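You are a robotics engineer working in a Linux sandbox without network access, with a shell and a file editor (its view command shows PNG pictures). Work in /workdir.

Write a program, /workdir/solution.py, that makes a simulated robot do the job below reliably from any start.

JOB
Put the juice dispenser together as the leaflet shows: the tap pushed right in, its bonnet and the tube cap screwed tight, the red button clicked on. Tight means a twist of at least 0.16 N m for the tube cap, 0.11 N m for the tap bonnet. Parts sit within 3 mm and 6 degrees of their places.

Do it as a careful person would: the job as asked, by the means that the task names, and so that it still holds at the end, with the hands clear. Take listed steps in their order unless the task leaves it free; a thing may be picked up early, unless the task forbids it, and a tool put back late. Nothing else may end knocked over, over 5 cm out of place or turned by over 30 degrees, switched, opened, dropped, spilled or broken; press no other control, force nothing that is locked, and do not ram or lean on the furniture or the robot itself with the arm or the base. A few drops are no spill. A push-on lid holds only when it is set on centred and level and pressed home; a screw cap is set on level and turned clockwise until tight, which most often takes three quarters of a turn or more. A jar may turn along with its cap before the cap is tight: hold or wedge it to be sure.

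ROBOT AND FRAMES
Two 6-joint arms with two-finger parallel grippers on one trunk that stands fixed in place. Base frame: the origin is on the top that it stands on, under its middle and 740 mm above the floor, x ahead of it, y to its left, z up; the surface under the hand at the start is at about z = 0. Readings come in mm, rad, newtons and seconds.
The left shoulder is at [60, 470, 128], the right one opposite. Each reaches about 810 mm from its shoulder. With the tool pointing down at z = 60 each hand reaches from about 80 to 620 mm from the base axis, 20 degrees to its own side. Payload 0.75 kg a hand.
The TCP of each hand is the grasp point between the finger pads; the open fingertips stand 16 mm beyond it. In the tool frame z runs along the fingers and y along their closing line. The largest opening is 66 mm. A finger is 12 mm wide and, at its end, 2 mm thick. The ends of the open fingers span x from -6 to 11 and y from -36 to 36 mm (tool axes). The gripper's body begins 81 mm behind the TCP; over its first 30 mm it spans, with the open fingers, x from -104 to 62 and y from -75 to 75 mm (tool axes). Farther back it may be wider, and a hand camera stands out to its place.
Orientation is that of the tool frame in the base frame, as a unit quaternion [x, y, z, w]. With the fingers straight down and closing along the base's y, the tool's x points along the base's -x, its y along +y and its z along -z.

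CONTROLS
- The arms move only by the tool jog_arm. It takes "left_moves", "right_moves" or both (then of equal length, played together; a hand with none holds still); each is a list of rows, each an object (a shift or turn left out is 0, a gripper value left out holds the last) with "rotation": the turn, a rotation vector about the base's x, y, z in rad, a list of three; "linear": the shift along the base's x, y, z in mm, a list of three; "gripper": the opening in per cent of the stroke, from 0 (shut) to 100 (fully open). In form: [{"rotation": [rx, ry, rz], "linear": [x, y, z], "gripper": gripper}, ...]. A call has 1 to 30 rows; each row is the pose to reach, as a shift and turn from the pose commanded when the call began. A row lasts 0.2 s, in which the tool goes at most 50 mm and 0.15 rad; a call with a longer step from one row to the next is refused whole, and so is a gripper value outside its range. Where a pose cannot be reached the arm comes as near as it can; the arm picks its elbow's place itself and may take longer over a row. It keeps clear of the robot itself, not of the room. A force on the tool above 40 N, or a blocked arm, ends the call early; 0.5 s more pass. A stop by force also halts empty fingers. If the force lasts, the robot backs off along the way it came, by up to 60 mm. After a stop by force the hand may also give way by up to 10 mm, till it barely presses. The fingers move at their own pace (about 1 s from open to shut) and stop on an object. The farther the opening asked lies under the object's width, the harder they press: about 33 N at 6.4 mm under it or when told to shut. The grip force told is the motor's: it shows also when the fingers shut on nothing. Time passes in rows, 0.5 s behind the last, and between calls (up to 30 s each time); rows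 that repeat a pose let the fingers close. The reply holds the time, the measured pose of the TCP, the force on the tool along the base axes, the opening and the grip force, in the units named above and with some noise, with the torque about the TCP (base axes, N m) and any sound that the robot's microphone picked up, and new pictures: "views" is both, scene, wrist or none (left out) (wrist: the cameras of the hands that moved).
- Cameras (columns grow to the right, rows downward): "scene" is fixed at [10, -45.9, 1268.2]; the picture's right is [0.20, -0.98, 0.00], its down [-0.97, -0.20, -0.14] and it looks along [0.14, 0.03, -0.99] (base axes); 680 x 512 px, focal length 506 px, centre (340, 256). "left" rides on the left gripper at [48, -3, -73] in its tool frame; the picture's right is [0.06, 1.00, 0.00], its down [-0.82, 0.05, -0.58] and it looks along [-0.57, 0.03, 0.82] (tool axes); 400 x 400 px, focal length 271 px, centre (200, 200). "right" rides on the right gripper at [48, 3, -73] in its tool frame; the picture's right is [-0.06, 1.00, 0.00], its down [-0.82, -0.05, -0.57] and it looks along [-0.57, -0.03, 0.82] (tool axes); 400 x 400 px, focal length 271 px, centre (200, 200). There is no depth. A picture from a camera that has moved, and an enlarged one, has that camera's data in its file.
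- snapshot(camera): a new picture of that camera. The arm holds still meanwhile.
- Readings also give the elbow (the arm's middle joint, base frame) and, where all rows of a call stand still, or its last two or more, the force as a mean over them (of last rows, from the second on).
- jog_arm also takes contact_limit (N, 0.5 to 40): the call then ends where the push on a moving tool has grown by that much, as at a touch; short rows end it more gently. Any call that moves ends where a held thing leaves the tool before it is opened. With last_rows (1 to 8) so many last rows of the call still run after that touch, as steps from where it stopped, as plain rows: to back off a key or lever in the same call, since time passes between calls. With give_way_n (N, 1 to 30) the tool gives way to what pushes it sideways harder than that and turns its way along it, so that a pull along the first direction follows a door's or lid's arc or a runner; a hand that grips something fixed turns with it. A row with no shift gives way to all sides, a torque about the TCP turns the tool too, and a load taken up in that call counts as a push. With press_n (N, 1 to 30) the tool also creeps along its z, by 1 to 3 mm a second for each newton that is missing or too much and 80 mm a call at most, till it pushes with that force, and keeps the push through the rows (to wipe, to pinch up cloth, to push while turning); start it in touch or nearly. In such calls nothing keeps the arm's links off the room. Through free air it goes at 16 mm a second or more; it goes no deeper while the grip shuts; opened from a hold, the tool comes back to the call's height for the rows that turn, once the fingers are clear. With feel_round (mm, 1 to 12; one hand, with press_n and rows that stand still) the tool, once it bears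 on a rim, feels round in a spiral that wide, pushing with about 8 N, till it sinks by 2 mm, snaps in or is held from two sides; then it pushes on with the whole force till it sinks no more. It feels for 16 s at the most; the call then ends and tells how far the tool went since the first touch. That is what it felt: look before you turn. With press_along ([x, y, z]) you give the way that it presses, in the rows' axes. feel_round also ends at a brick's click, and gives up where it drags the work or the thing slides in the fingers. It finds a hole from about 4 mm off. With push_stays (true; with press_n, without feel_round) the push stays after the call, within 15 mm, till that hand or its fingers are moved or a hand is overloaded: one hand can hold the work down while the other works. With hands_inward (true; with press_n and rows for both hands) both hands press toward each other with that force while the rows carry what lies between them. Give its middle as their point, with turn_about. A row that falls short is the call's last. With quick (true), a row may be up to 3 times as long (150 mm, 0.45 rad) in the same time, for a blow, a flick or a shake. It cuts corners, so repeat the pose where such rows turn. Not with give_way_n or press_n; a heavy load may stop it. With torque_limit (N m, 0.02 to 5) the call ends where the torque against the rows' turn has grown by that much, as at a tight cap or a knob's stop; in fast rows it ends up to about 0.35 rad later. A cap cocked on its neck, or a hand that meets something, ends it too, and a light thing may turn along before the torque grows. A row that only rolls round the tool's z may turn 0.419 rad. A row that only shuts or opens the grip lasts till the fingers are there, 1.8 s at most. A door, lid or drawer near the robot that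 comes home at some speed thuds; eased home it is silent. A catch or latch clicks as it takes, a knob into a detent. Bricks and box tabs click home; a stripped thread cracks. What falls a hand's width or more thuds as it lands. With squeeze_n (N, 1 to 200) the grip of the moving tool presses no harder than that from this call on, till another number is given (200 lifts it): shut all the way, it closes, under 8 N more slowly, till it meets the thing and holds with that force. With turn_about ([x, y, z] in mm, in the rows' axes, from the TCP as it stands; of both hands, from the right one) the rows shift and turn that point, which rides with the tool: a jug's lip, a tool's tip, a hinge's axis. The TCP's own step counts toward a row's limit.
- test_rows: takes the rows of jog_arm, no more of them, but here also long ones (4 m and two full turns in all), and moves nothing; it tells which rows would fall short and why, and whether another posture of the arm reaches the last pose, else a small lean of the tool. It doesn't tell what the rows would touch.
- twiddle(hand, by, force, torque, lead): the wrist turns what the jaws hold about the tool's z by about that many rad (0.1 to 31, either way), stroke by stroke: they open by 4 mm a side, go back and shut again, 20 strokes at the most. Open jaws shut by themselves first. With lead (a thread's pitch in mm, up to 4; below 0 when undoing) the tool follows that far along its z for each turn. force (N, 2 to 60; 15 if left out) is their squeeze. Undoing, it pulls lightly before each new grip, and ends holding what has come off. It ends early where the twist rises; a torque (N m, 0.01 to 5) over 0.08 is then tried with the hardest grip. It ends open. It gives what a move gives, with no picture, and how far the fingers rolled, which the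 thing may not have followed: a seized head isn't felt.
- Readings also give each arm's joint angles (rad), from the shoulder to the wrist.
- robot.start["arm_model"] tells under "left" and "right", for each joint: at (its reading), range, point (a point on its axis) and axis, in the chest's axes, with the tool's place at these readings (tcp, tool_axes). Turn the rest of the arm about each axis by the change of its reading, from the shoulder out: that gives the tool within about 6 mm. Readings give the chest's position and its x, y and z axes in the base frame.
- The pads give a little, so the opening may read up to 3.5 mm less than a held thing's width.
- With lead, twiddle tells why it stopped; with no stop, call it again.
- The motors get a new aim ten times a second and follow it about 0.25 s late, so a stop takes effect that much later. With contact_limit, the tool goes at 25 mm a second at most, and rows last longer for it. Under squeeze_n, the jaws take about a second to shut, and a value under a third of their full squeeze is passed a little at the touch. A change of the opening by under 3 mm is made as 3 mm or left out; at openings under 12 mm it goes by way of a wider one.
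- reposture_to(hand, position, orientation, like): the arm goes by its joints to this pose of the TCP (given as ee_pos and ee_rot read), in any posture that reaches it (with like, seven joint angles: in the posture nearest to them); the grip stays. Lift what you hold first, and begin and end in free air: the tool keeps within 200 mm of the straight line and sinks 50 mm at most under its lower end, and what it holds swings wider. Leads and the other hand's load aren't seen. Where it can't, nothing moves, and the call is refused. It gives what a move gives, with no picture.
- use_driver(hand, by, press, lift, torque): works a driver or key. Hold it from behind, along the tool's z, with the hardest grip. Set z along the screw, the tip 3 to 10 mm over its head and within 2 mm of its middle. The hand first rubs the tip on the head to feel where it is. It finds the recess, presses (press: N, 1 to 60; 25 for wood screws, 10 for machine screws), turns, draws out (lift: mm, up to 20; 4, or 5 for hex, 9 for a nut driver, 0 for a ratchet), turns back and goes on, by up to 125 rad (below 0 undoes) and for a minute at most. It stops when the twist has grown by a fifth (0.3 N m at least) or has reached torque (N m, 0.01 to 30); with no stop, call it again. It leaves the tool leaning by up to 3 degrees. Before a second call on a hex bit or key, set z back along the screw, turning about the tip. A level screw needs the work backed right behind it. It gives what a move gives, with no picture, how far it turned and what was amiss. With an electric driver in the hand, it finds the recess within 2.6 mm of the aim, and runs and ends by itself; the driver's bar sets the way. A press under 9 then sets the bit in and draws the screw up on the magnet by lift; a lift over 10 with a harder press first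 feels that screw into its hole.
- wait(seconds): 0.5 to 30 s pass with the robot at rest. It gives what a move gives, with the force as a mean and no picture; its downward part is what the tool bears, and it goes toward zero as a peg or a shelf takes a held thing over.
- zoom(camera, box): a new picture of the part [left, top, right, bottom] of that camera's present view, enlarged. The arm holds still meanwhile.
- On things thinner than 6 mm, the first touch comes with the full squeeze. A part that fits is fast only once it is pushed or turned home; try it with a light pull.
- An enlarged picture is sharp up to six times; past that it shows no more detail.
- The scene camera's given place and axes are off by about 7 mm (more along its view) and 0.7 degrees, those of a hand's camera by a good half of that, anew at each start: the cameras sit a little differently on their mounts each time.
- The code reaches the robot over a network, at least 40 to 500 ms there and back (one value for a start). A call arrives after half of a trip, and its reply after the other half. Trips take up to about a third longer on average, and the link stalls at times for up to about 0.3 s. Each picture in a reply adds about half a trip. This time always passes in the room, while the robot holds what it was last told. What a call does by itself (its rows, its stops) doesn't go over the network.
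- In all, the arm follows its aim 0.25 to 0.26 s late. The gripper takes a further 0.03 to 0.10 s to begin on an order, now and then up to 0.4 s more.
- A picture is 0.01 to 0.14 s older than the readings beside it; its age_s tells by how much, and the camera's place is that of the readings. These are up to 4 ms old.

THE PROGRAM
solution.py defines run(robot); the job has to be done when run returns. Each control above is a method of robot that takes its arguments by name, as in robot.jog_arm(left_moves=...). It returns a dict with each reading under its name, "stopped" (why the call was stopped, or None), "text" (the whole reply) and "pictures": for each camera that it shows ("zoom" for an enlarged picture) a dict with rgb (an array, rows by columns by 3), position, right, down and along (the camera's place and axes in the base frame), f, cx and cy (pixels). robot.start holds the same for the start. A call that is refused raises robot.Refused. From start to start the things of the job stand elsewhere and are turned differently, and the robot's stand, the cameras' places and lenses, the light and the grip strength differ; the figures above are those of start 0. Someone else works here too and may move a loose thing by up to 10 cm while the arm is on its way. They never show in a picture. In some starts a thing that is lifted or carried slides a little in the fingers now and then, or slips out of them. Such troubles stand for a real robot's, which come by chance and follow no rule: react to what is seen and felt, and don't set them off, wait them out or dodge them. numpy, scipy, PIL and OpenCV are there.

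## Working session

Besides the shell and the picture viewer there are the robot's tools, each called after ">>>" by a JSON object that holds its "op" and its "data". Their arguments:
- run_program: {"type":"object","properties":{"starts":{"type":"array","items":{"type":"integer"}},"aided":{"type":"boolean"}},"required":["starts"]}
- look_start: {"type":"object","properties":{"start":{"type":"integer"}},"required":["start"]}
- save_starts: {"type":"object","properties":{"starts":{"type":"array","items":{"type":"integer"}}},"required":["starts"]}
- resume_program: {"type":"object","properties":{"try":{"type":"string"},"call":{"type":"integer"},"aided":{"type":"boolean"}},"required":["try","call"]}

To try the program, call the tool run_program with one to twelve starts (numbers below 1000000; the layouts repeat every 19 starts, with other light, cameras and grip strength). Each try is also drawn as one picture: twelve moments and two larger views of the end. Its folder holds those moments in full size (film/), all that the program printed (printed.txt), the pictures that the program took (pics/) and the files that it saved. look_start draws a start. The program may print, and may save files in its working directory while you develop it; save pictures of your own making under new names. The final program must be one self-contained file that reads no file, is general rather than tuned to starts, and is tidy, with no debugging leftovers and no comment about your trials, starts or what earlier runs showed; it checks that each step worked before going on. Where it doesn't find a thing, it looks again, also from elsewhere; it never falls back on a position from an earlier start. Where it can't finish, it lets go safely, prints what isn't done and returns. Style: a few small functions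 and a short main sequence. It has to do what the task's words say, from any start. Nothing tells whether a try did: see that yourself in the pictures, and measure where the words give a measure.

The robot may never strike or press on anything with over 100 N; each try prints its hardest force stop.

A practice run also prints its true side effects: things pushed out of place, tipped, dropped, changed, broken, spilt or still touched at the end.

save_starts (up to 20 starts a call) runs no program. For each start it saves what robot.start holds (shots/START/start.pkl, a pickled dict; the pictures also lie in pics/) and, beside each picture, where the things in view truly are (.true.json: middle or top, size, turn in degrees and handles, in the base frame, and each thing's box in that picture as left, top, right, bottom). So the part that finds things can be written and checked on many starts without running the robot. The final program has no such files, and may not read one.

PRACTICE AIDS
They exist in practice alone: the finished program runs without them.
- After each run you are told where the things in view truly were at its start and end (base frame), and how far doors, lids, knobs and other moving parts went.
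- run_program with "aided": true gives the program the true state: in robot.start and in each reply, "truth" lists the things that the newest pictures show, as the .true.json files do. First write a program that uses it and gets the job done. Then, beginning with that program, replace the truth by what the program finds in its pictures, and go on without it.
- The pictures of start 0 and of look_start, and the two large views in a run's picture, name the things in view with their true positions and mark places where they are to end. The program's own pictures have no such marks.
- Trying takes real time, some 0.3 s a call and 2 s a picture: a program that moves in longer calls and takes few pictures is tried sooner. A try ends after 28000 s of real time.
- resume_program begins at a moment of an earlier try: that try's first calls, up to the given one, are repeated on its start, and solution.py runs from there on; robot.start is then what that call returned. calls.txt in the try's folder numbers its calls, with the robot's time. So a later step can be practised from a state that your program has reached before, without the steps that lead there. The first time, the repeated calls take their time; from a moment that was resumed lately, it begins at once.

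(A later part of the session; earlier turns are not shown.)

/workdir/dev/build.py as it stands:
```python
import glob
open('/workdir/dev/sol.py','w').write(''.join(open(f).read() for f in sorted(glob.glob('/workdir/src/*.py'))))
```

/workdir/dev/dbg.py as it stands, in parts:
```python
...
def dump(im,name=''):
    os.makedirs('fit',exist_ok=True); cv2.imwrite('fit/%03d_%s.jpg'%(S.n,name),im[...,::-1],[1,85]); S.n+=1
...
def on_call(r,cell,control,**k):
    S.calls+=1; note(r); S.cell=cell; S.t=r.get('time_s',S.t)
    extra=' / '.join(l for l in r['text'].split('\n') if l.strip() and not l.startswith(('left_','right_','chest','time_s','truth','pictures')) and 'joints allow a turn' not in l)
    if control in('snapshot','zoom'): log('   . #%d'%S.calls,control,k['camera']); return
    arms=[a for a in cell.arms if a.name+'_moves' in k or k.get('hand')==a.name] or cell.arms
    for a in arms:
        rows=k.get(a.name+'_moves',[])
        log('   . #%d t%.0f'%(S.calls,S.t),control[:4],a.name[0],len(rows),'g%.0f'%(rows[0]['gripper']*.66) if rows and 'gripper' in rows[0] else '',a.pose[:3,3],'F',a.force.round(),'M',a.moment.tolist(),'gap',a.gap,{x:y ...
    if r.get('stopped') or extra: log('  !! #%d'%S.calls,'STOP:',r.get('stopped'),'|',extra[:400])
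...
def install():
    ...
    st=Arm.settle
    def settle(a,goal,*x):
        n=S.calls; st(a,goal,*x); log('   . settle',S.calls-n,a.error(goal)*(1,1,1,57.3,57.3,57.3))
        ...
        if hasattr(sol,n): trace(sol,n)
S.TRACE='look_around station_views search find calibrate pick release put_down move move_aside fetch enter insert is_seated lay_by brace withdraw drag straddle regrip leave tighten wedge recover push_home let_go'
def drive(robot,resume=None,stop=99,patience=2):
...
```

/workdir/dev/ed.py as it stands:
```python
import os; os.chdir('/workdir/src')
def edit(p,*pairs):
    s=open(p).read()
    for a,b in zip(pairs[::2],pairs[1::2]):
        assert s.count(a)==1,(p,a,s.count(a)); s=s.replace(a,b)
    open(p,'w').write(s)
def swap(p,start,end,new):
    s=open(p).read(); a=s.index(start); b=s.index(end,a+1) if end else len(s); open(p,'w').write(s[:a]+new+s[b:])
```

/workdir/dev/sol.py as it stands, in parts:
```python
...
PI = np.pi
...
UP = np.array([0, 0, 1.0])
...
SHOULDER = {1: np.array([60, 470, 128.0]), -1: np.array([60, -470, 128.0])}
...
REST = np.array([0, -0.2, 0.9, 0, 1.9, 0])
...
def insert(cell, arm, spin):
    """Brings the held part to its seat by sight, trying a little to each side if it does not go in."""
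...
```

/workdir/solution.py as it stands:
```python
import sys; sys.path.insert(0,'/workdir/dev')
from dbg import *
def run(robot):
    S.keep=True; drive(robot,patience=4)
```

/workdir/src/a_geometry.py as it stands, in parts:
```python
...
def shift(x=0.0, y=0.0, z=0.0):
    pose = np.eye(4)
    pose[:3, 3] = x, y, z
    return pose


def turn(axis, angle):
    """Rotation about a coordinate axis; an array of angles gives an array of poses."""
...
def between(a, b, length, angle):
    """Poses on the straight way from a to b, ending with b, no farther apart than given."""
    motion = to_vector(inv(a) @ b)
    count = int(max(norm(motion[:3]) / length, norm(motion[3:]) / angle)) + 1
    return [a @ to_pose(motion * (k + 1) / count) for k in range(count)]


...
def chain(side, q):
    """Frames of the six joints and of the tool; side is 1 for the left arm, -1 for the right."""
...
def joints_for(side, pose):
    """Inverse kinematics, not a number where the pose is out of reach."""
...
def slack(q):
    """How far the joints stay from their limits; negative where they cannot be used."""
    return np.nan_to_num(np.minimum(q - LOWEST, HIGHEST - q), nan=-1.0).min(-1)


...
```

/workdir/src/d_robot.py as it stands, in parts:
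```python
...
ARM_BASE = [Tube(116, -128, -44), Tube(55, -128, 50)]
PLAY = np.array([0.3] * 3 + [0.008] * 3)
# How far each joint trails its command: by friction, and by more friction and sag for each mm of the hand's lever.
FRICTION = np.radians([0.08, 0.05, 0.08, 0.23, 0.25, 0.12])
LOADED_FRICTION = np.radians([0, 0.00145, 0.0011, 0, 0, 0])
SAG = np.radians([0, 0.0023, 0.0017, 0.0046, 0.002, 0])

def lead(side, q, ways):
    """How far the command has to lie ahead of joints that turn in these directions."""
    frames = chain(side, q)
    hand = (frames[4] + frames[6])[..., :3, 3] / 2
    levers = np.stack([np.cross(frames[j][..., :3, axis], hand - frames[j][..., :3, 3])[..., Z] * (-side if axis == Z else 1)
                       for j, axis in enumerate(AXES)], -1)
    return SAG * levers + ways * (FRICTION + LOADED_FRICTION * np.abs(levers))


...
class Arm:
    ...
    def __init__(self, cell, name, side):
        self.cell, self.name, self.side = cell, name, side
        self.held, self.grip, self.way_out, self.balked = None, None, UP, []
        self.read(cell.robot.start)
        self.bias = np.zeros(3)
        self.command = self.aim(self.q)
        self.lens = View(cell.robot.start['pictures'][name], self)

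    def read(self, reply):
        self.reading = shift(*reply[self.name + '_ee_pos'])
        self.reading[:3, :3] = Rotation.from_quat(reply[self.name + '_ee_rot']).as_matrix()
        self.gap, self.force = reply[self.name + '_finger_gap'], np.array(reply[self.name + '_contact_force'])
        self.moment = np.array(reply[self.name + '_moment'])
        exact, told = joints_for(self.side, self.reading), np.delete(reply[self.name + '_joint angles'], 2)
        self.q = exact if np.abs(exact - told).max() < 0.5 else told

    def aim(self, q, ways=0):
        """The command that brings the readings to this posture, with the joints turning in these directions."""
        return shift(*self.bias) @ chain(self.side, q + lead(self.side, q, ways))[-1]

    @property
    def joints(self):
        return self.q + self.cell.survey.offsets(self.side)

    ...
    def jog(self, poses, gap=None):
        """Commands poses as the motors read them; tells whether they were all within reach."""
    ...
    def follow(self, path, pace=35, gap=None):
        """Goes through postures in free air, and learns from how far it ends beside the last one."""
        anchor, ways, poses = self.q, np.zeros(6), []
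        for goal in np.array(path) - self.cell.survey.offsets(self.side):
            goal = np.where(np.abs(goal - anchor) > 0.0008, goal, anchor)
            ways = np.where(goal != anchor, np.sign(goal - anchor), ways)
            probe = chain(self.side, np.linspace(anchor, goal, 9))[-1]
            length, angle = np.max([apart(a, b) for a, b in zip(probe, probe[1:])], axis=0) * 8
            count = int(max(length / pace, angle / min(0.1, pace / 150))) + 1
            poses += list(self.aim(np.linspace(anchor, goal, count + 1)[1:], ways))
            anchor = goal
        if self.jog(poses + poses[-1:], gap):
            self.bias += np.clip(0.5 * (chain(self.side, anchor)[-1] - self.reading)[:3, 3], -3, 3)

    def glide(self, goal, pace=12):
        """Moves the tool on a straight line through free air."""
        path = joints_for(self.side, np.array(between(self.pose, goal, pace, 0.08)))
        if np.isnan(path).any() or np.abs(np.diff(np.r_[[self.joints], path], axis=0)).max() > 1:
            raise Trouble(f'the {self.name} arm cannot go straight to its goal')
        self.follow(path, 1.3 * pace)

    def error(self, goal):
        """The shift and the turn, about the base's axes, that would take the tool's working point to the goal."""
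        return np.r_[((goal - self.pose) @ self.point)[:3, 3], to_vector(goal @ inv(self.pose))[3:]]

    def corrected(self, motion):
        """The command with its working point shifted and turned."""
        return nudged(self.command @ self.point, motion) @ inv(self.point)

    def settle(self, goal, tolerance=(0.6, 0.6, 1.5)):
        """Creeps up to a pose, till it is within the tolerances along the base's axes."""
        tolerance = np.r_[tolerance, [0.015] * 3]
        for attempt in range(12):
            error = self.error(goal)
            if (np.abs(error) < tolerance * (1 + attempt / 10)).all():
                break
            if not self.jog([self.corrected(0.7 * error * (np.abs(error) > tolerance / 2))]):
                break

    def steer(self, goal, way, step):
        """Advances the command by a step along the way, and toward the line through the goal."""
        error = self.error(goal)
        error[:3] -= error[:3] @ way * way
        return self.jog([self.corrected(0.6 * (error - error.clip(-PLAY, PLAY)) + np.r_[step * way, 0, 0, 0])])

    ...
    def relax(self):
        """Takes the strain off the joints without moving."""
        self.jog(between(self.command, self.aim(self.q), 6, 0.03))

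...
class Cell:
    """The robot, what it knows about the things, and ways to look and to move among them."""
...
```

>>> {"op": "run_program", "data": {"starts": [76,81,87,88], "aided": true}}

```text
start 76: the program ran to its end; ended at 1247 s after 674 calls; force stops 0; side effects: none; picture: runs/075_start76/film.png
truly, at the start (base frame, mm): dispenser stand middle [343.0, -10.0, 74.0], turned 88.0 degrees; drip pan middle [176.0, 210.0, 8.0], turned 147.0 degrees; drip grid middle [243.0, 354.0, 11.0], turned 5.0 degrees; cooling block middle [270.0, 510.0, 11.0], turned -48.0 degrees; juice tank middle [421.0, 207.0, 60.0], turned -122.0 degrees; valve plunger middle [185.0, -282.0, 35.0], turned -72.0 degrees; ice tube middle [451.0, -146.0, 60.0], turned 159.0 degrees; tank lid middle [442.0, -293.0, 24.0], turned -85.0 degrees; tap bonnet middle [121.0, 9.0, 8.0], turned -121.0 degrees; tap button middle [350.0, -421.0, 8.0], turned 14.0 degrees; tube cap middle [308.0, -145.0, 8.0], turned -84.0 degrees; tap holder middle [194.0, -242.0, 14.0], turned -72.0 degrees
truly, at the end (base frame, mm): dispenser stand middle [241.0, 61.0, 74.0], turned 94.0 degrees; drip pan middle [320.0, 66.0, 14.0], turned 94.0 degrees; drip grid middle [320.0, 66.0, 21.0], turned 94.0 degrees; cooling block middle [198.0, 58.0, 123.0], turned 94.0 degrees; juice tank middle [209.0, 60.0, 195.0], turned 95.0 degrees; tap body middle [331.0, -332.0, 12.0], turned 10.0 degrees; valve plunger middle [185.0, -282.0, 35.0], turned -72.0 degrees; ice tube middle [451.0, -146.0, 60.0], turned 159.0 degrees; tank lid middle [442.0, -293.0, 24.0], turned -85.0 degrees; tap bonnet middle [104.0, -81.0, 8.0], turned -129.0 degrees; tap button middle [350.0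, -421.0, 8.0], turned 14.0 degrees; tube cap middle [308.0, -145.0, 8.0], turned -84.0 degrees
grid: the grid does not sit in its place
grid: the grid does not sit in its place
tap: stopped in row 1 (right hand): the arm was blocked; the commanded pose is now the measured one
tap: stopped in row 5 (right hand): the held thing left the tool; the commanded pose is now the measured one
tap: stopped in row 1 (right hand): the arm was blocked; the commanded pose is now the measured one
tap: x
tap: x
Stopped: too much goes wrong with the tap. Not done: push the tap in, fit the plunger, set the bonnet on, screw the bonnet tight, click the button on, fit the ice tube, set the cap on, screw the cap tight, square the tap up, put the lid on

start 81: the program crashed; ended at 2389 s after 1463 calls; force stops 0; side effects: none; picture: runs/075_start81/film.png
truly, at the start (base frame, mm): dispenser stand middle [384.0, 0.0, 74.0], turned -87.0 degrees; drip pan middle [146.0, 101.0, 8.0], turned 57.0 degrees; drip grid middle [179.0, 314.0, 11.0], turned 144.0 degrees; cooling block middle [450.0, 429.0, 11.0], turned 3.0 degrees; juice tank middle [413.0, 243.0, 60.0], turned 47.0 degrees; tap body middle [277.0, -440.0, 12.0], turned -134.0 degrees; valve plunger middle [270.0, -291.0, 35.0], turned -79.0 degrees; ice tube middle [423.0, -146.0, 60.0], turned -16.0 degrees; tank lid middle [433.0, -276.0, 24.0], turned -87.0 degrees; tap bonnet middle [211.0, -121.0, 8.0], turned -15.0 degrees; tap button middle [86.0, -204.0, 8.0], turned 114.0 degrees; tube cap middle [327.0, -131.0, 8.0], turned -19.0 degrees; tap holder middle [284.0, -252.0, 14.0], turned -79.0 degrees; leaflet middle [619.0, -336.0, 133.0], turned -89.0 degrees
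truly, at the end (base frame, mm): dispenser stand middle [212.0, 56.0, 74.0], turned -90.0 degrees; drip pan middle [132.0, 56.0, 14.0], turned 90.0 degrees; drip grid middle [133.0, 56.0, 21.0], turned 90.0 degrees; cooling block middle [255.0, 56.0, 123.0], turned -89.0 degrees; juice tank middle [244.0, 56.0, 195.0], turned -96.0 degrees; tap body middle [156.0, 66.0, 150.0], turned -96.0 degrees; ice tube middle [256.0, 55.0, 199.0], turned -24.0 degrees; tank lid middle [433.0, -276.0, 24.0], turned -87.0 degrees; tap bonnet middle [134.0, 68.0, 174.0], turned -164.0 degrees; tap button middle [132.0, 69.0, 196.0], turned -90.0 degrees; tube cap middle [256.0, 55.0, 255.0], turned -79.0 degrees
                                                                                                 ~~~~^^^^^^^^^^^^^^^^^^^^^^^^^^^^^^^^^^^^^
StopIteration

Traceback (most recent call last):
  File "solution.py", line 4, in run
    S.keep=True; drive(robot,patience=4)
                 ~~~~~^^^^^^^^^^^^^^^^^^
  File "/workdir/dev/dbg.py", line 122, in drive
    try: sol.run(robot)
         ~~~~~~~^^^^^^^
  File "/workdir/dev/sol.py", line 1926, in run
    persist(cell, action, cell.things[name])
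    ~~~~~~~^^^^^^^^^^^^^^^^^^^^^^^^^^^^^^^^^
  File "/workdir/dev/sol.py", line 1888, in persist
    action(cell, thing)
    ~~~~~~^^^^^^^^^^^^^
  File "/workdir/dev/dbg.py", line 119, in act
    return action(cell,thing)
  File "/workdir/dev/sol.py", line 1853, in check_tap
    square_up(cell, tap)
    ~~~~~~~~~^^^^^^^^^^^
  File "/workdir/dev/sol.py", line 1837, in square_up
    seated = is_seated(cell, cell.left, tap, 0)
  File "/workdir/dev/dbg.py", line 53, in g
    try: r=f(*a,**k)
           ~^^^^^^^^
  File "/workdir/dev/dbg.py", line 30, in g
    r=f(*a,**k); after(r,*a,**k); return r
  File "/workdir/dev/sol.py", line 1547, in is_seated
    seen, thing.base = inspect(cell, arm, marks + [thing]), cell.things[seat.parent]
                       ~~~~~~~^^^^^^^^^^^^^^^^^^^^^^^^^^^^
  File "/workdir/dev/sol.py", line 1125, in inspect
    seen += [cell.sight(view, thing) for thing in things][-1]
             ~~~~~~~~~~^^^^^^^^^^^^^
  File "/workdir/dev/dbg.py", line 87, in s1
    if S.fits: report('rest',ok,cell,view,thing,*S.fits[-1][:2])
               ~~~~~~^^^^^^^^^^^^^^^^^^^^^^^^^^^^^^^^^^^^^^^^^^^
  File "/workdir/dev/dbg.py", line 47, in report
    os.makedirs('fit',exist_ok=True); pickle.dump(dict(name=thing.name,rgb=view.rgb,f=view.f,centre=view.centre,mask=view.mask.astype(bool),blockers=[(next(n for n in MODELS if MODELS[n] is m),p) for m,p in view.blockers],guess=guess,cov=S.fits[0][2],pose=fit.pose,camera=cell.survey.camera(view.stance)[0],truth=S.truth.get(thing.name),held=kind=='held'),open('fit/p%03d_%s.pkl'%(S.n,thing.name),'wb'))
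                                                                                                                                                       ~~~~^^^^^^^^^^^^^^^^^^^^^^^^^^^^^^^^^^^^^
StopIteration

start 87: the program ran to its end; ended at 1751 s after 1011 calls; force stops 0; side effects: none; picture: runs/075_start87/film.png
truly, at the start (base frame, mm): dispenser stand middle [350.0, 10.0, 74.0], turned -95.0 degrees; drip pan middle [162.0, 106.0, 8.0], turned 78.0 degrees; drip grid middle [251.0, 210.0, 11.0], turned -19.0 degrees; cooling block middle [137.0, 323.0, 11.0], turned -126.0 degrees; juice tank middle [390.0, 260.0, 60.0], turned -11.0 degrees; tap body middle [190.0, -385.0, 12.0], turned -37.0 degrees; valve plunger middle [259.0, -297.0, 35.0], turned -93.0 degrees; ice tube middle [450.0, -119.0, 60.0], turned -110.0 degrees; tank lid middle [380.0, -451.0, 24.0], turned 178.0 degrees; tap bonnet middle [183.0, -110.0, 8.0], turned 132.0 degrees; tap button middle [136.0, -247.0, 8.0], turned -72.0 degrees; tube cap middle [296.0, -127.0, 8.0], turned -88.0 degrees; tap holder middle [282.0, -263.0, 14.0], turned -93.0 degrees; leaflet middle [601.0, -291.0, 133.0], turned -88.0 degrees
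truly, at the end (base frame, mm): dispenser stand middle [223.0, 44.0, 74.0], turned -85.0 degrees; drip pan middle [144.0, 36.0, 14.0], turned -85.0 degrees; drip grid middle [144.0, 35.0, 21.0], turned -85.0 degrees; cooling block middle [268.0, 46.0, 123.0], turned 95.0 degrees; juice tank middle [255.0, 46.0, 195.0], turned -84.0 degrees; tap body middle [167.0, 37.0, 150.0], turned -84.0 degrees; valve plunger middle [144.0, 35.0, 173.0], turned 172.0 degrees; ice tube middle [266.0, 48.0, 199.0], turned -145.0 degrees; tank lid middle [380.0, -451.0, 24.0], turned 178.0 degrees; tap bonnet middle [145.0, 34.0, 174.0], turned 172.0 degrees; tap button middle [143.0, 35.0, 196.0], turned 155.0 degrees; tube cap middle [266.0, 48.0, 261.0], turned -179.0 degrees
tap: the tap is not where it was
bonnet: the bonnet is not properly in the hand
cap: the left arm cannot reach its goal
cap: the left arm cannot reach its goal
cap: the left arm cannot reach its goal
cap: x
cap: x
Stopped: too much goes wrong with the cap. Not done: screw the cap tight, square the tap up, put the lid on

start 88: the program ran to its end; ended at 1149 s after 716 calls; force stops 0; side effects: none; picture: runs/075_start88/film.png
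truly, at the start (base frame, mm): dispenser stand middle [345.0, 93.0, 74.0], turned 88.0 degrees; drip pan middle [250.0, 311.0, 8.0], turned 145.0 degrees; drip grid middle [282.0, 479.0, 11.0], turned -171.0 degrees; cooling block middle [142.0, 191.0, 11.0], turned -78.0 degrees; juice tank middle [438.0, 293.0, 60.0], turned 2.0 degrees; tap body middle [416.0, -157.0, 12.0], turned 154.0 degrees; valve plunger middle [171.0, -230.0, 35.0], turned -117.0 degrees; ice tube middle [426.0, -77.0, 60.0], turned -87.0 degrees; tank lid middle [374.0, -317.0, 24.0], turned 75.0 degrees; tap bonnet middle [110.0, 40.0, 8.0], turned -8.0 degrees; tap button middle [362.0, -451.0, 8.0], turned 167.0 degrees; tube cap middle [188.0, -55.0, 8.0], turned -123.0 degrees; tap holder middle [206.0, -208.0, 14.0], turned -117.0 degrees; leaflet middle [578.0, -213.0, 133.0], turned -91.0 degrees
truly, at the end (base frame, mm): dispenser stand middle [216.0, 68.0, 74.0], turned 97.0 degrees; drip pan middle [292.0, 79.0, 14.0], turned -83.0 degrees; drip grid middle [291.0, 78.0, 21.0], turned -83.0 degrees; cooling block middle [173.0, 64.0, 123.0], turned -82.0 degrees; juice tank middle [185.0, 63.0, 195.0], turned 96.0 degrees; tap body middle [273.0, 73.0, 150.0], turned 96.0 degrees; valve plunger middle [171.0, -230.0, 35.0], turned -117.0 degrees; ice tube middle [426.0, -77.0, 60.0], turned -87.0 degrees; tank lid middle [374.0, -317.0, 24.0], turned 75.0 degrees; tap bonnet middle [101.0, -78.0, 8.0], turned 26.0 degrees; tap button middle [362.0, -451.0, 8.0], turned 167.0 degrees; tube cap middle [181.0, -79.0, 8.0], turned -143.0 degrees
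tap: stopped in row 1 (right hand): the arm was blocked; the commanded pose is now the measured one
tap: stopped in row 1 (right hand): the arm was blocked; the commanded pose is now the measured one
tap: the tap does not sit in its place
tap: there is no room to turn the hand
tap: there is no room to turn the hand
Stopped: too much goes wrong with the tap. Not done: push the tap in, fit the plunger, set the bonnet on, screw the bonnet tight, click the button on, fit the ice tube, set the cap on, screw the cap tight, square the tap up, put the lid on
```

```bash
cd /workdir/dev; ./sm 075; python3 - <<'EOF'
import re,glob,numpy as np
np.set_printoptions(precision=1,suppress=True)
for f in sorted(glob.glob('/workdir/runs/075*/log.txt')):
    t=open(f).read()
    E=np.array([[float(x) for x in m.split()] for m in re.findall(r'follow err \[(.*?)\]',t)])
    B=np.array([[float(x) for x in m.split()] for m in re.findall(r'bias \[(.*?)\]',t)])
    N=np.array([int(m) for m in re.findall(r'settle (\d+)',t)])
    print(f[14:25],len(E),'rms',np.sqrt((E**2).mean(0)),'p95',np.percentile(abs(E),95,axis=0),'bias sd',B.std(0),'settle',len(N),N.mean().round(1),(N==12).sum())
EOF
```

```text
## 075_start76 END #674 t1246 real 1034
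 1   s5   !! #545 STOP: stopped in row 1 (right hand): the arm was blocked; the commanded pose is now the measured one
 1   s5 XXXX enter raised: stopped in row 1 (right hand): the arm was blocked; the commanded pose is now the measured one 
 1   s5   !! #585 STOP: stopped in row 5 (right hand): the held thing left the tool; the commanded pose is now the mea
 1   s5 XXXX pick raised: stopped in row 5 (right hand): the held thing left the tool; the commanded pose is now the measured one 
 1   s5   !! #655 STOP: stopped in row 1 (right hand): the arm was blocked; the commanded pose is now the measured one
 1   s5 XXXX enter raised: stopped in row 1 (right hand): the arm was blocked; the commanded pose is now the measured one 
 2   s5 XXXX recover raised: x 
## 075_start81 
 1   s1 XXXX drag raised: the stand is not where it was 
 7   s1 enter False
 1   s1 XXXX insert raised: the grid does not go in 
 2   s1 enter False
 7   s5 enter False
 1   s5 XXXX insert raised: the tap does not go in 
## 075_start87 END #1011 t1751 real 1571
 1   s5 XXXX pick raised: the tap is not where it was 
 1   s7 XXXX insert raised: the bonnet is not properly in the hand 
 3   s12 XXXX straddle raised: the left arm cannot reach its goal 
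 2   s12 XXXX recover raised: x 
## 075_start88 END #716 t1149 real 1022
 1   s5 enter False
 1   s5   !! #462 STOP: stopped in row 1 (right hand): the arm was blocked; the commanded pose is now the measured one
 1   s5 XXXX enter raised: stopped in row 1 (right hand): the arm was blocked; the commanded pose is now the measured one 
 1   s5   !! #557 STOP: stopped in row 1 (right hand): the arm was blocked; the commanded pose is now the measured one
 1   s5 XXXX enter raised: stopped in row 1 (right hand): the arm was blocked; the commanded pose is now the measured one 
 1   s5 enter False
 2   s5 XXXX push_home raised: there is no room to turn the hand 
075_start76 206 rms [1.3 1.  1.9] p95 [2.6 2.2 3.9] bias sd [0.9 1.2 2.1] settle 33 2.1 1
075_start81 374 rms [1.2 0.9 1.7] p95 [2.3 1.7 3.1] bias sd [1.  0.8 1. ] settle 81 2.6 1
075_start87 290 rms [0.9 0.9 1.3] p95 [1.9 1.7 2.8] bias sd [0.6 0.7 0.9] settle 55 1.9 0
075_start88 221 rms [1.2 0.8 1.1] p95 [2.1 1.7 2.1] bias sd [2.6 1.8 3.9] settle 36 1.9 1
```

```bash
cd /workdir/dev; ./lg 075_start76 "=== STEP 5" "> recover" all | sed -n '/> insert/,$p' | grep -v "^ \[" | cut -c1-150; echo; ./lg 075_start76 "#575 " "#590 " all | grep -v "^ \[" | cut -c1-150
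```

```text
> insert right #500 t936
 . #501 t945 jog_ r 30 [340.4 29.3 148. ] F [-3. -4. 1.] M [-0.03, -0.04, 0.13] gap 54.8 
 . #502 t947 jog_ r 5 [367.1 59. 151.3] F [-4. -3. 2.] M [0.02, -0.07, 0.08] gap 54.8 
 . follow err [-2.5 0.2 -1. ] bias [-1.2 -0.2 2.1]
 . #503 t948 jog_ r 2 [363.2 59.2 149.5] F [5. 6. -4.] M [-0.19, -0.04, -0.03] gap 54.8 
 . follow err [1.4 -0.1 0.8] bias [-0.4 -0.2 2.5]
 . #504 t949 jog_ r 2 [363.7 59.8 151. ] F [-5. -4. 2.] M [-0.05, 0.01, -0.07] gap 54.8 
 . follow err [0.9 -0.7 -0.7] bias [0. -0.6 2.2]
 . #505 snapshot right
 fit 113 held ok r tap score 0.74 n 277 sur 1.5 moved [0.1 -0.1 0.8 -0.2 -0.4 -0.2] vs truth [-0.4 1.5 -1.1 -0.2 -0.7 -0.7]
 fit 114 rest ok r stand score 0.68 n 94 sur 2.3 moved [1.6 -0.5 1.5 0. 0.1 -0.1] vs truth [2.3 2.5 -1.2 0.2 -0.1 -0.5]
 fit 115 rest ok r tank score 0.53 n 142 sur 1.2 moved [0.8 0.2 0.1 0.3 -0.1 0. ] vs truth [1.2 2.2 -1.1 0.5 -0.2 0.1]
 . #506 t952 jog_ r 3 [350.7 59.6 148.3] F [6. 5. -4.] M [-0.15, -0.06, -0.1] gap 54.8 
 . follow err [-0.7 0.4 0.7] bias [-0.2 -0.4 2.5]
 . #507 t953 jog_ r 3 [348.2 72.4 148.8] F [-3. -4. 2.] M [0.13, -0.05, 0.14] gap 54.8 
 . follow err [1.3 -0.5 0.3] bias [0.5 -0.6 2.7]
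 . #508 snapshot right
 fit 116 held ok r tap score 0.74 n 274 sur 0.8 moved [-0.2 0.2 -0.1 0.1 -0.4 0.1] vs truth [-0.4 1.2 -1.5 0. -0.7 -1.1]
 fit 117 rest ok r stand score 0.78 n 80 sur 1.6 moved [0.9 -0.5 0.9 -0. 0.1 -0.1] vs truth [2. 2.4 -1.4 0.1 -0.2 -0.5]
 fit 118 rest ok r tank score 0.58 n 107 sur 1.1 moved [0.4 0.5 0.1 0.2 -0. -0.2] vs truth [1.3 2.8 -1.2 0.5 -0.2 -0.1]
-> enter right #508 t953
 . #509 t956 jog_ r 3 [349.5 60.2 148.5] F [5. 6. -4.] M [-0.11, 0.01, -0.13] gap 54.8 
 . follow err [0.2 -0.5 0.5] bias [0.6 -0.9 2.9]
 . #510 t958 jog_ r 3 [346.2 58.4 149.1] F [4. 4. -4.] M [0.08, -0.05, 0.16] gap 54.8 
 . follow err [-2.4 1.1 0. ] bias [-0.5 -0.4 2.9]
 . #511 t959 jog_ r 1 [342. 59.8 149.1] F [6. 5. -4.] M [0.09, 0.0, 0.02] gap 54.8 
 . #512 t960 jog_ r 1 [338. 59.9 149. ] F [5. 6. -4.] M [0.1, -0.05, 0.16] gap 54.8 
 . #513 t961 jog_ r 1 [337.4 59.8 148.1] F [6. 5. -3.] M [0.03, -0.02, 0.07] gap 54.8 
 . #514 t962 jog_ r 1 [337.4 59.7 149.9] F [5. 5. -4.] M [0.09, 0.0, 0.03] gap 54.8 
 . #515 t963 jog_ r 1 [337.1 59.5 149.4] F [4. 6. -4.] M [0.04, 0.01, -0.03] gap 54.8 
 . settle 5 [1.6 -0.3 -0.3 -0.1 0.2 -0. ]
 . #516 t964 jog_ r 1 [336.7 58.6 148.9] F [5. 6. -4.] M [-0.04, 0.01, 0.06] gap 54.8 
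 . #517 t964 jog_ r 1 [335.3 57.8 149.9] F [5. 5. -5.] M [0.06, -0.06, 0.1] gap 54.8 
 . #518 t965 jog_ r 1 [331.3 58.2 149.4] F [5. 5. -5.] M [0.07, -0.05, 0.13] gap 54.8 
 . #519 t966 jog_ r 1 [328.4 57.8 149.7] F [5. 6. -5.] M [0.12, -0.04, 0.14] gap 54.8 
 . #520 t967 jog_ r 1 [325.7 57.9 149.6] F [4. 5. -4.] M [0.11, -0.04, 0.16] gap 54.8 
 . #521 t968 jog_ r 1 [320.1 57.6 149.5] F [5. 6. -5.] M [0.1, -0.04, 0.16] gap 54.8 
 . #522 t969 jog_ r 1 [315.6 57.7 150. ] F [6. 5. -5.] M [0.12, -0.04, 0.17] gap 54.8 
 . #523 t970 jog_ r 1 [315. 55.4 149.8] F [6. 5. -4.] M [0.12, -0.04, 0.06] gap 54.8 
 . #524 t971 jog_ r 1 [315.1 55.3 149.7] F [7. 5. -5.] M [0.12, -0.03, 0.18] gap 54.8 
 . #525 t972 jog_ r 1 [315.1 55.3 149.5] F [8. 4. -4.] M [-0.06, 0.01, 0.03] gap 54.8 
 . #526 t973 jog_ r 1 [315. 55. 149.5] F [7. 4. -6.] M [0.06, 0.01, 0.06] gap 54.8 
 . #527 t974 jog_ r 1 [314.9 54.6 150.1] F [11. 5. -5.] M [0.15, -0.04, -0.03] gap 54.8 
 . #528 t975 jog_ r 1 [314.9 54.5 150.3] F [9. 3. -5.] M [-0.15, -0.14, -0.18] gap 54.8 
 . #529 t976 jog_ r 1 [315. 54.3 149.8] F [8. 2. -6.] M [0.18, -0.05, -0.19] gap 54.8 
 . #530 t977 jog_ r 1 [315. 54.4 150.3] F [8. 1. -3.] M [-0.22, -0.16, -0.19] gap 54.8 
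 . #531 t978 jog_ r 1 [315.1 54.4 150.1] F [12. 3. -6.] M [0.2, -0.08, -0.19] gap 54.8 
 . #532 t979 jog_ r 1 [315.2 54.8 151.6] F [9. -2. -3.] M [-0.2, -0.15, -0.27] gap 54.8 
 . #533 t980 jog_ r 1 [315.2 55.2 151.7] F [9. -1. -3.] M [0.2, -0.13, 0.0] gap 54.8 
 . #534 t981 jog_ r 1 [315.1 55.3 152.1] F [10. -0. -2.] M [-0.2, -0.24, -0.17] gap 54.8 
 . #535 t982 jog_ r 1 [315. 55.6 152.4] F [10. -2. -3.] M [0.05, -0.14, -0.15] gap 54.8 
 . #536 t983 jog_ r 1 [314.9 55.8 152.7] F [9. -5. -1.] M [-0.07, -0.1, -0.26] gap 54.8 
 . #537 t984 jog_ r 1 [314.9 56.2 153.3] F [10. -3. 1.] M [-0.14, -0.16, -0.25] gap 54.8 
 . #538 t985 jog_ r 1 [314.3 56.7 153.2] F [13. -2. 1.] M [-0.19, -0.16, 0.05] gap 54.8 
 . #539 t986 jog_ r 1 [313.4 57.1 151.6] F [10. -5. 3.] M [-0.15, -0.12, -0.17] gap 54.8 
 . #540 t987 jog_ r 1 [312.6 57.2 152.4] F [13. -3. 3.] M [-0.15, -0.1, -0.27] gap 54.8 
 . #541 t988 jog_ r 1 [313.9 57. 151. ] F [17. 0. 3.] M [0.12, -0.1, 0.07] gap 54.8 
 . #542 t989 jog_ r 1 [313.8 57. 150.9] F [16. -1. 2.] M [0.26, 0.01, -0.11] gap 54.8 
 . #543 t990 jog_ r 1 [313.8 57. 150.9] F [18. 2. 1.] M [0.21, 0.04, -0.12] gap 54.8 
 . #544 t991 jog_ r 1 [313.8 57. 150.8] F [18. 0. 3.] M [0.05, 0.03, -0.32] gap 54.8 
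 . #545 t992 jog_ r 1 [314.3 55.3 149.9] F [-2. -2. -0.] M [-0.07, -0.07, -0.06] gap 54.8 
 !! #545 STOP: stopped in row 1 (right hand): the arm was blocked; the commanded pose is now the measured one | stops so far: 1 / stopped in row 1 (ri
XXXX enter raised: stopped in row 1 (right hand): the arm was blocked; the commanded pose is now the measured one ['enter', 'push', 'steer', 'jog']

 . #575 t1065 jog_ r 21 [353.6 -470. 493.3] F [-4. -0. -8.] M [-0.01, -0.18, 0.03] gap 64.6 
 !! #575 STOP: None | stops so far: 1
 . follow err [1.3 -0. -1.1] bias [0.7 -2.3 6. ]
=== STEP 5 push the tap in #575 t1065
> fetch tap #575 t1065
-> pick right tap #575 t1065
 . #576 t1069 jog_ r 16 g66 [303.5 -336.1 80.8] F [-1. -0. 2.] M [0.01, -0.01, 0.0] gap 64.6 
 !! #576 STOP: None | stops so far: 1
 . follow err [-0.4 -0.1 -0.7] bias [0.5 -2.4 5.7]
 . #577 snapshot right
 fit 125 rest ok r tap score 0.72 n 206 sur 0.3 moved [0.1 0. -0.6 0.4 -0.1 0. ] vs truth [1. -8.2 -3.7 1.3 -0. 1.2]
 . #578 t1071 jog_ r 4 [303.5 -336.6 50.2] F [1. 0. 2.] M [-0.09, 0.18, -0.04] gap 64.6 
 !! #578 STOP: None | stops so far: 1
 . follow err [-0.5 1.1 -0.2] bias [0.3 -2. 5.5]
 . settle 0 [-0.5 1.1 -5.2 -0.1 0.5 0.3]
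 . #579 snapshot right
 fit 126 rest ok r tap score 0.69 n 251 sur 0.2 moved [0.1 0.2 0.2 0.1 -0. -0. ] vs truth [1. -8. -3.6 1.5 -0. 1.1]
 . #580 t1073 jog_ r 4 [303. -335. 25.5] F [0. 0. 3.] M [-0.14, 0.13, 0.04] gap 64.6 
 !! #580 STOP: None | stops so far: 1
 . follow err [0.3 -0.6 -0.5] bias [0.6 -2.4 5.3]
 . #581 t1074 jog_ r 1 [303.2 -334.8 21.8] F [2. 2. 3.] M [-0.12, 0.09, 0.01] gap 64.6 
 !! #581 STOP: None | stops so far: 1
 . #582 t1075 jog_ r 1 [303.7 -334.6 20. ] F [1. 1. 3.] M [-0.05, 0.13, -0.03] gap 64.6 
 !! #582 STOP: None | stops so far: 1
 . #583 t1076 jog_ r 1 [303.6 -334.6 19.9] F [-0. 1. 1.] M [0.12, -0.14, -0.01] gap 64.6 
 !! #583 STOP: None | stops so far: 1
 . settle 3 [-0.3 -1. 0.1 -0.5 0.3 -0.1]
 . #584 t1078 jog_ r 1 g0 [303.8 -335.6 19.9] F [1. -1. 2.] M [0.06, -0.23, 0.01] gap 55.0 
 !! #584 STOP: None | stops so far: 1
 . #585 t1080 jog_ r 5 [304.3 -334.3 60.1] F [1. 1. -0.] M [-0.03, 0.12, -0.04] gap 0.0 
 !! #585 STOP: stopped in row 5 (right hand): the held thing left the tool; the commanded pose is now the measured one | stops so far: 1 / stopped in 
XXXX pick raised: stopped in row 5 (right hand): the held thing left the tool; the commanded pose is now the measured one ['pick', 'glide', 'follow', 
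> recover #585 t1080
 . #586 t1081 jog_ r 1 [304.3 -334.3 60.1] F [1. 1. 1.] M [-0.03, 0.16, -0.03] gap 0.0 
 !! #586 STOP: None | stops so far: 1
 . #587 t1082 jog_ r 1 g12 [304.3 -334.3 60.1] F [1. 0. 0.] M [-0.06, 0.18, -0.01] gap 12.0 
 !! #587 STOP: None | stops so far: 1
-> withdraw right #587 t1082
 . #588 t1083 jog_ r 1 [304.3 -334.3 60.1] F [-0. 1. 0.] M [-0.06, 0.18, -0.02] gap 12.0 
 !! #588 STOP: None | stops so far: 1
 . #589 t1085 jog_ r 4 [303.1 -335.1 88.9] F [1. 0. -4.] M [0.05, -0.18, 0.02] gap 12.0 
 !! #589 STOP: None | stops so far: 1
 . follow err [1.2 0.8 1.3] bias [1.2 -1.9 5.9]
```

```bash
cd /workdir/dev; sed -i "s/ and 'joints allow a turn' not in l)/ and 'joints allow a turn' not in l and not l.startswith('stops so far'))/; s/(next(n for n in MODELS if MODELS\[n\] is m),p)/(next((n for n in MODELS if MODELS[n] is m),'tap'),p)/; s/wedge recover push_home/wedge recover fit push_home/" dbg.py; ./lg 075_start76 "=== STEP 0" "=== STEP 2" | grep -E "STEP|TRUTH|misfit|enter"; ./lg 075_start81 "=== STEP 0" "=== STEP 2" | grep -E "STEP|TRUTH|misfit|> drag|XXXX|> pick"; ./lg 075_start81 "=== STEP 1" "< enter False" all | sed -n '/> insert/,$p' | grep -v "^ \[\|follow err" | cut -c1-140
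```

```text
=== STEP 0 fit the drip pan #58 t156
-> enter left #76 t206
-< enter True
 misfit [1. -1.2 0.6]
 TRUTH pan [422.0, -12.0, 14.0] yaw 88.0 tilt 0 [6.0, 22.0] in seat [0.8 -1.2 0. 0. 0. 0. ]
=== STEP 1 fit the drip grid #102 t258
-> enter left #122 t294
-< enter True
 misfit [7. -3.6 0.6]
 TRUTH grid [423.0, -11.0, 21.0] yaw 88.0 tilt 0 [10.0, 31.0] in seat [1.8 -2.2 0. 0. 0. 0. ]
=== STEP 1 fit the drip grid #158 t371
 misfit [3.6 -1.2 0.3]
 TRUTH grid [423.0, -11.0, 21.0] yaw 88.0 tilt 0 [10.0, 31.0] in seat [1.8 -2.2 0. 0. 0. 0. ]
-> enter left #182 t422
-< enter True
 misfit [1.4 3.8 1.4]
 TRUTH grid [420.0, -12.0, 21.0] yaw 87.0 tilt 0 [10.0, 31.0] in seat [0.7 0.8 0. 0. 0. -1. ]
=== STEP 1 fit the drip grid #229 t519
 misfit [1.9 -0.7 0.5]
 TRUTH grid [420.0, -12.0, 21.0] yaw 87.0 tilt 0 [10.0, 31.0] in seat [0.7 0.8 0. 0. 0. -1. ]
=== STEP 0 fit the drip pan #59 t150
-> pick left pan #59 t150
 misfit [1.6 0.7 2.6]
 TRUTH pan [305.0, -5.0, 15.0] yaw 93.0 tilt 2 [6.0, 24.0] in seat [0.9 -1.4 1. 0. 0. 180. ]
=== STEP 1 fit the drip grid #106 t245
> drag left stand #106 t245
> drag left stand #141 t283
XXXX drag raised: the stand is not where it was ['drag', 'spot']
=== STEP 1 fit the drip grid #184 t357
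> drag left stand #184 t357
--> pick left grid #213 t396
-> pick left grid #234 t442
XXXX insert raised: the grid does not go in ['insert']
=== STEP 1 fit the drip grid #378 t635
-> pick left grid #378 t635
 misfit [1. 0.8 0.8]
 TRUTH grid [133.0, 56.0, 21.0] yaw 90.0 tilt 0 [10.0, 31.0] in seat [-0. -0.2 0. 0. 0. 180. ]
> insert left #244 t458
 . #245 t463 jog_ l 13 [130.8 26.5 80.8] F [-1. 10. -0.] M [0.16, 0.11, 0.02] gap 44.9 
 . #246 t464 jog_ l 2 [129.6 25.9 80.3] F [1. -9. -1.] M [-0.1, -0.08, -0.05] gap 44.9 
 . #247 t465 jog_ l 3 [117.1 25.6 79.7] F [2. -12. -1.] M [-0.01, -0.09, -0.02] gap 44.9 
 . #248 snapshot left
 fit 42 held ok l grid score 0.60 n 479 sur 1.2 moved [0.1 0. 0. -0. -0. 0. ] vs truth [-3.7 3.7 -0.7 -0.2 -0.4 -0.1]
 fit 43 rest ok l stand score 0.49 n 97 sur 1.6 moved [0.4 -0.1 1. -0.2 -0.1 0.2] vs truth [1.9 -3.2 -1.4 0.2 0.2 0.3]
 . #249 t468 jog_ l 4 [128.8 25.3 63.7] F [-0. -3. 3.] M [0.16, 0.06, 0.08] gap 44.9 
 . #250 t469 jog_ l 2 [120.2 18. 63.5] F [-1. 12. -1.] M [-0.18, -0.08, -0.03] gap 44.9 
 . #251 snapshot left
 fit 44 held ok l grid score 0.61 n 479 sur 1.3 moved [-0.1 -0. -0.1 0. 0.1 -0. ] vs truth [-3.2 3.7 -1.2 -0.3 -0.6 0.2]
 fit 45 rest ok l stand score 0.54 n 72 sur 1.7 moved [0.5 0.1 0.8 -0.1 -0.1 0.3] vs truth [2.3 -3.1 -1.4 0.2 0.1 0.6]
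-> enter left #251 t469
 . #252 t472 jog_ l 3 [132.2 24.2 61. ] F [1. -14. -2.] M [0.13, 0.06, 0.07] gap 44.9 
 . #253 t473 jog_ l 2 [131.3 25. 57.9] F [2. -14. -2.] M [0.14, -0.03, -0.01] gap 44.9 
 . #254 t474 jog_ l 1 [131. 24.5 56.3] F [1. -13. -1.] M [0.2, -0.04, 0.02] gap 44.9 
 . #255 t475 jog_ l 1 [130. 26.1 52.6] F [1. -13. -1.] M [0.18, 0.01, -0.01] gap 44.9 
 . #256 t476 jog_ l 1 [130. 26.1 52.7] F [0. -1. -4.] M [-0.18, -0.06, -0.03] gap 44.9 
 . #257 t476 jog_ l 1 [130. 26.1 52.7] F [0. -1. -3.] M [-0.15, -0.11, -0.05] gap 44.9 
 . #258 t477 jog_ l 1 [129.9 25.2 54.9] F [-1. 3. -4.] M [-0.14, -0.08, -0.05] gap 44.9 
 . settle 5 [0.1 -0.3 -1.4 -0.2 0.2 0.2]
 . #259 t478 jog_ l 1 [129.9 24.6 56.5] F [-0. 5. -2.] M [0.1, -0.03, 0.0] gap 44.9 
 . #260 t479 jog_ l 1 [130.1 23.1 55.6] F [0. 0. -0.] M [0.17, -0.06, 0.04] gap 44.9 
 . #261 t480 jog_ l 1 [129.9 23.4 51.3] F [1. -6. 0.] M [0.18, -0.03, 0.02] gap 44.9 
 . #262 t481 jog_ l 1 [129.7 23.3 50.3] F [1. -10. 7.] M [0.17, 0.03, 0.01] gap 44.9 
```

```bash
cd /workdir/runs; cat 074_start57/solution.py | head -40; head -c 2500 074_start57/printed.txt; ls 073_start57 074_start57
```

```text
import sys; sys.path.insert(0,'/workdir/dev')
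from dbg import *
def run(robot):
    c=Cell(robot); np.set_printoptions(precision=2)
    for arm in c.arms: arm.follow([np.r_[arm.joints[0],REST[1:]],REST])
    arm=c.left
    arm.follow([np.array((0.9,0.1,1.3,0,1.5,0))])
    def series(name,f,n=14):
        P=[]
        for i in range(n): f(i); P.append(np.r_[arm.reading[:3,3]-arm.command[:3,3],np.degrees(to_vector(arm.reading@inv(arm.command))[3:])])
        P=np.array(P)[3:]; print(name,'std',P.std(0),'diff',np.diff(P,axis=0).std(0)/2**.5)
    series('same',lambda i: arm.jog([arm.command]))
    series('same x4',lambda i: arm.jog([arm.command]*4))
    series('tiny',lambda i: arm.jog([shift(z=-.05)@arm.command]))
    series('0.3',lambda i: arm.jog([shift(z=-.3)@arm.command]))
    series('2',lambda i: arm.jog([shift(z=-2)@arm.command]))
    series('2 x3',lambda i: arm.jog([shift(z=-2)@arm.command]*3))
    def slow(i):
        g=shift(z=-2)@arm.command; c.call('jog_arm',left_moves=arm.rows([g]),contact_limit=30); arm.command=g
    series('contact_limit',slow)
    series('8',lambda i: arm.jog([shift(z=8)@arm.command]))
same std [0.   0.   0.05 0.   0.   0.  ] diff [0.   0.   0.02 0.   0.   0.  ]
same x4 std [0. 0. 0. 0. 0. 0.] diff [0. 0. 0. 0. 0. 0.]
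tiny std [0.2  0.31 0.51 0.02 0.04 0.  ] diff [0.13 0.19 0.26 0.02 0.03 0.  ]
0.3 std [0.13 0.16 0.44 0.07 0.03 0.  ] diff [0.1  0.13 0.45 0.07 0.02 0.  ]
2 std [0.16 0.27 0.9  0.13 0.08 0.06] diff [0.17 0.28 0.46 0.09 0.04 0.05]
2 x3 std [0.23 0.15 0.64 0.08 0.06 0.06] diff [0.23 0.14 0.36 0.06 0.04 0.06]
contact_limit std [0.25 0.29 0.82 0.09 0.08 0.05] diff [0.11 0.17 0.38 0.04 0.05 0.03]
8 std [0.29 0.34 2.45 0.2  0.21 0.03] diff [0.26 0.32 0.96 0.09 0.09 0.02]
073_start57:
calls.txt
film
film.png
lag.pkl
log.txt
pics
printed.txt
solution.py

074_start57:
calls.txt
film
film.png
pics
printed.txt
solution.py
```

```bash
cd /workdir/dev; cat > e1.py <<'EOF'
from ed import *
edit('d_robot.py',
'''def lead(side, q, ways):
    """How far the command has to lie ahead of joints that turn in these directions."""
''','''def lags(side, q):
    """The sag of each joint, and half the dead band that friction leaves between its command and its reading."""
''',
'''    return SAG * levers + ways * (FRICTION + LOADED_FRICTION * np.abs(levers))
''','''    return SAG * levers, FRICTION + LOADED_FRICTION * np.abs(levers)
''',
'''        return shift(*self.bias) @ chain(self.side, q + lead(self.side, q, ways))[-1]
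''','''        sag, band = lags(self.side, q)
        return shift(*self.bias) @ chain(self.side, q + sag + ways * band)[-1]
''',
'''        self.bias = np.zeros(3)
''','''        # What the model of the joints misses at the tool, and where each joint is in its dead band, from -1 to 1.
        self.bias, self.strain = np.zeros(3), np.zeros(6)
''',
'''        if self.jog(poses + poses[-1:], gap):
''','''        self.strain = ways
        if self.jog(poses + poses[-1:], gap):
''',
'''        self.jog(between(self.command, self.aim(self.q), 6, 0.03))''',
'''        self.strain = np.zeros(6)
        self.jog(between(self.command, self.aim(self.q), 6, 0.03))''',
'''            if not self.jog([self.corrected(0.7 * error * (np.abs(error) > tolerance / 2))]):''',
'''            if not self.nudge(0.8 * (error - error.clip(-PLAY, PLAY))):''',
'''        return self.jog([self.corrected(0.6 * (error - error.clip(-PLAY, PLAY)) + np.r_[step * way, 0, 0, 0])])''',
'''        return self.nudge(0.7 * (error - error.clip(-PLAY, PLAY)) + np.r_[step * way, 0, 0, 0])''',
'''    def settle(''','''    def nudge(self, motion):
        """Makes a small motion, taking each joint through most of what is left of its dead band."""
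        before, band = self.q, lags(self.side, self.q)[1]
        now, then = (joints_for(self.side, pose) for pose in (self.command, self.corrected(motion)))
        ways = np.sign(then - now) * (np.abs(then - now) > 0.0003)
        then += ways * np.maximum(KAPPA[0] - ways * self.strain, 0) * band
        if np.isnan(then).any() or not self.jog([chain(self.side, then)[-1]]):
            return False
        moved = self.q - before
        self.strain = np.where(np.abs(moved) > 0.001, np.sign(moved), np.clip(self.strain + (then - now) / band, -1, 1))
        return True

    def settle(''',
'PLAY = np.array([0.3] * 3','KAPPA = [0.8]\nPLAY = np.array([0.1] * 3')
EOF
python3 e1.py; rm e1.py; python3 build.py; cat > ../solution.py <<'EOF'
import sys; sys.path.insert(0,'/workdir/dev')
from dbg import *
def run(robot):
    c=Cell(robot); np.set_printoptions(precision=2); rg=np.random.default_rng(int(abs(c.left.reading[0,3])*10))
    for arm in c.arms: arm.follow([np.r_[arm.joints[0],REST[1:]],REST])
    arm=c.left; arm.follow([np.r_[-.45,REST[1:]]]); D=[]
    for r,z,lean in (450,50,0),(560,50,-.5),(430,50,.3),(500,190,-.5),(460,190,0):
        G=shift(*SHOULDER[1][:2])@turn(Z,.45)@shift(r,0,z)@turn(Z,rg.uniform(-.8,.8))@turn(Y,PI+lean)
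        q=joints_for(1,shift(z=30)@G)
        if slack(q)<0: continue
        arm.follow([q])
        for rep in range(2):
          for mode,kappa in ('A',-9),('C',.5),('C',.85),('D',-9),('D',.7):
            KAPPA[0]=kappa
            arm.glide(shift(*rg.normal(0,8,2),15)@G); n=0
            if mode=='D':
                arm.glide(shift(z=18)@G); arm.glide(shift(z=11)@G,5)
            else:
                arm.glide(shift(z=13)@G); arm.glide(shift(z=8)@G,5); arm.settle(shift(z=3)@G,(.45,.45,1.45))
            T=[arm.error(G)]
            while T[-1][2]<5 and len(T)<12: arm.steer(G,-UP,3); T.append(arm.error(G))
            D.append((r,z,lean,mode,kappa,np.array(T)))
    pickle.dump(D,open('d.pkl','wb'))
EOF
```

```text
(no output)
```

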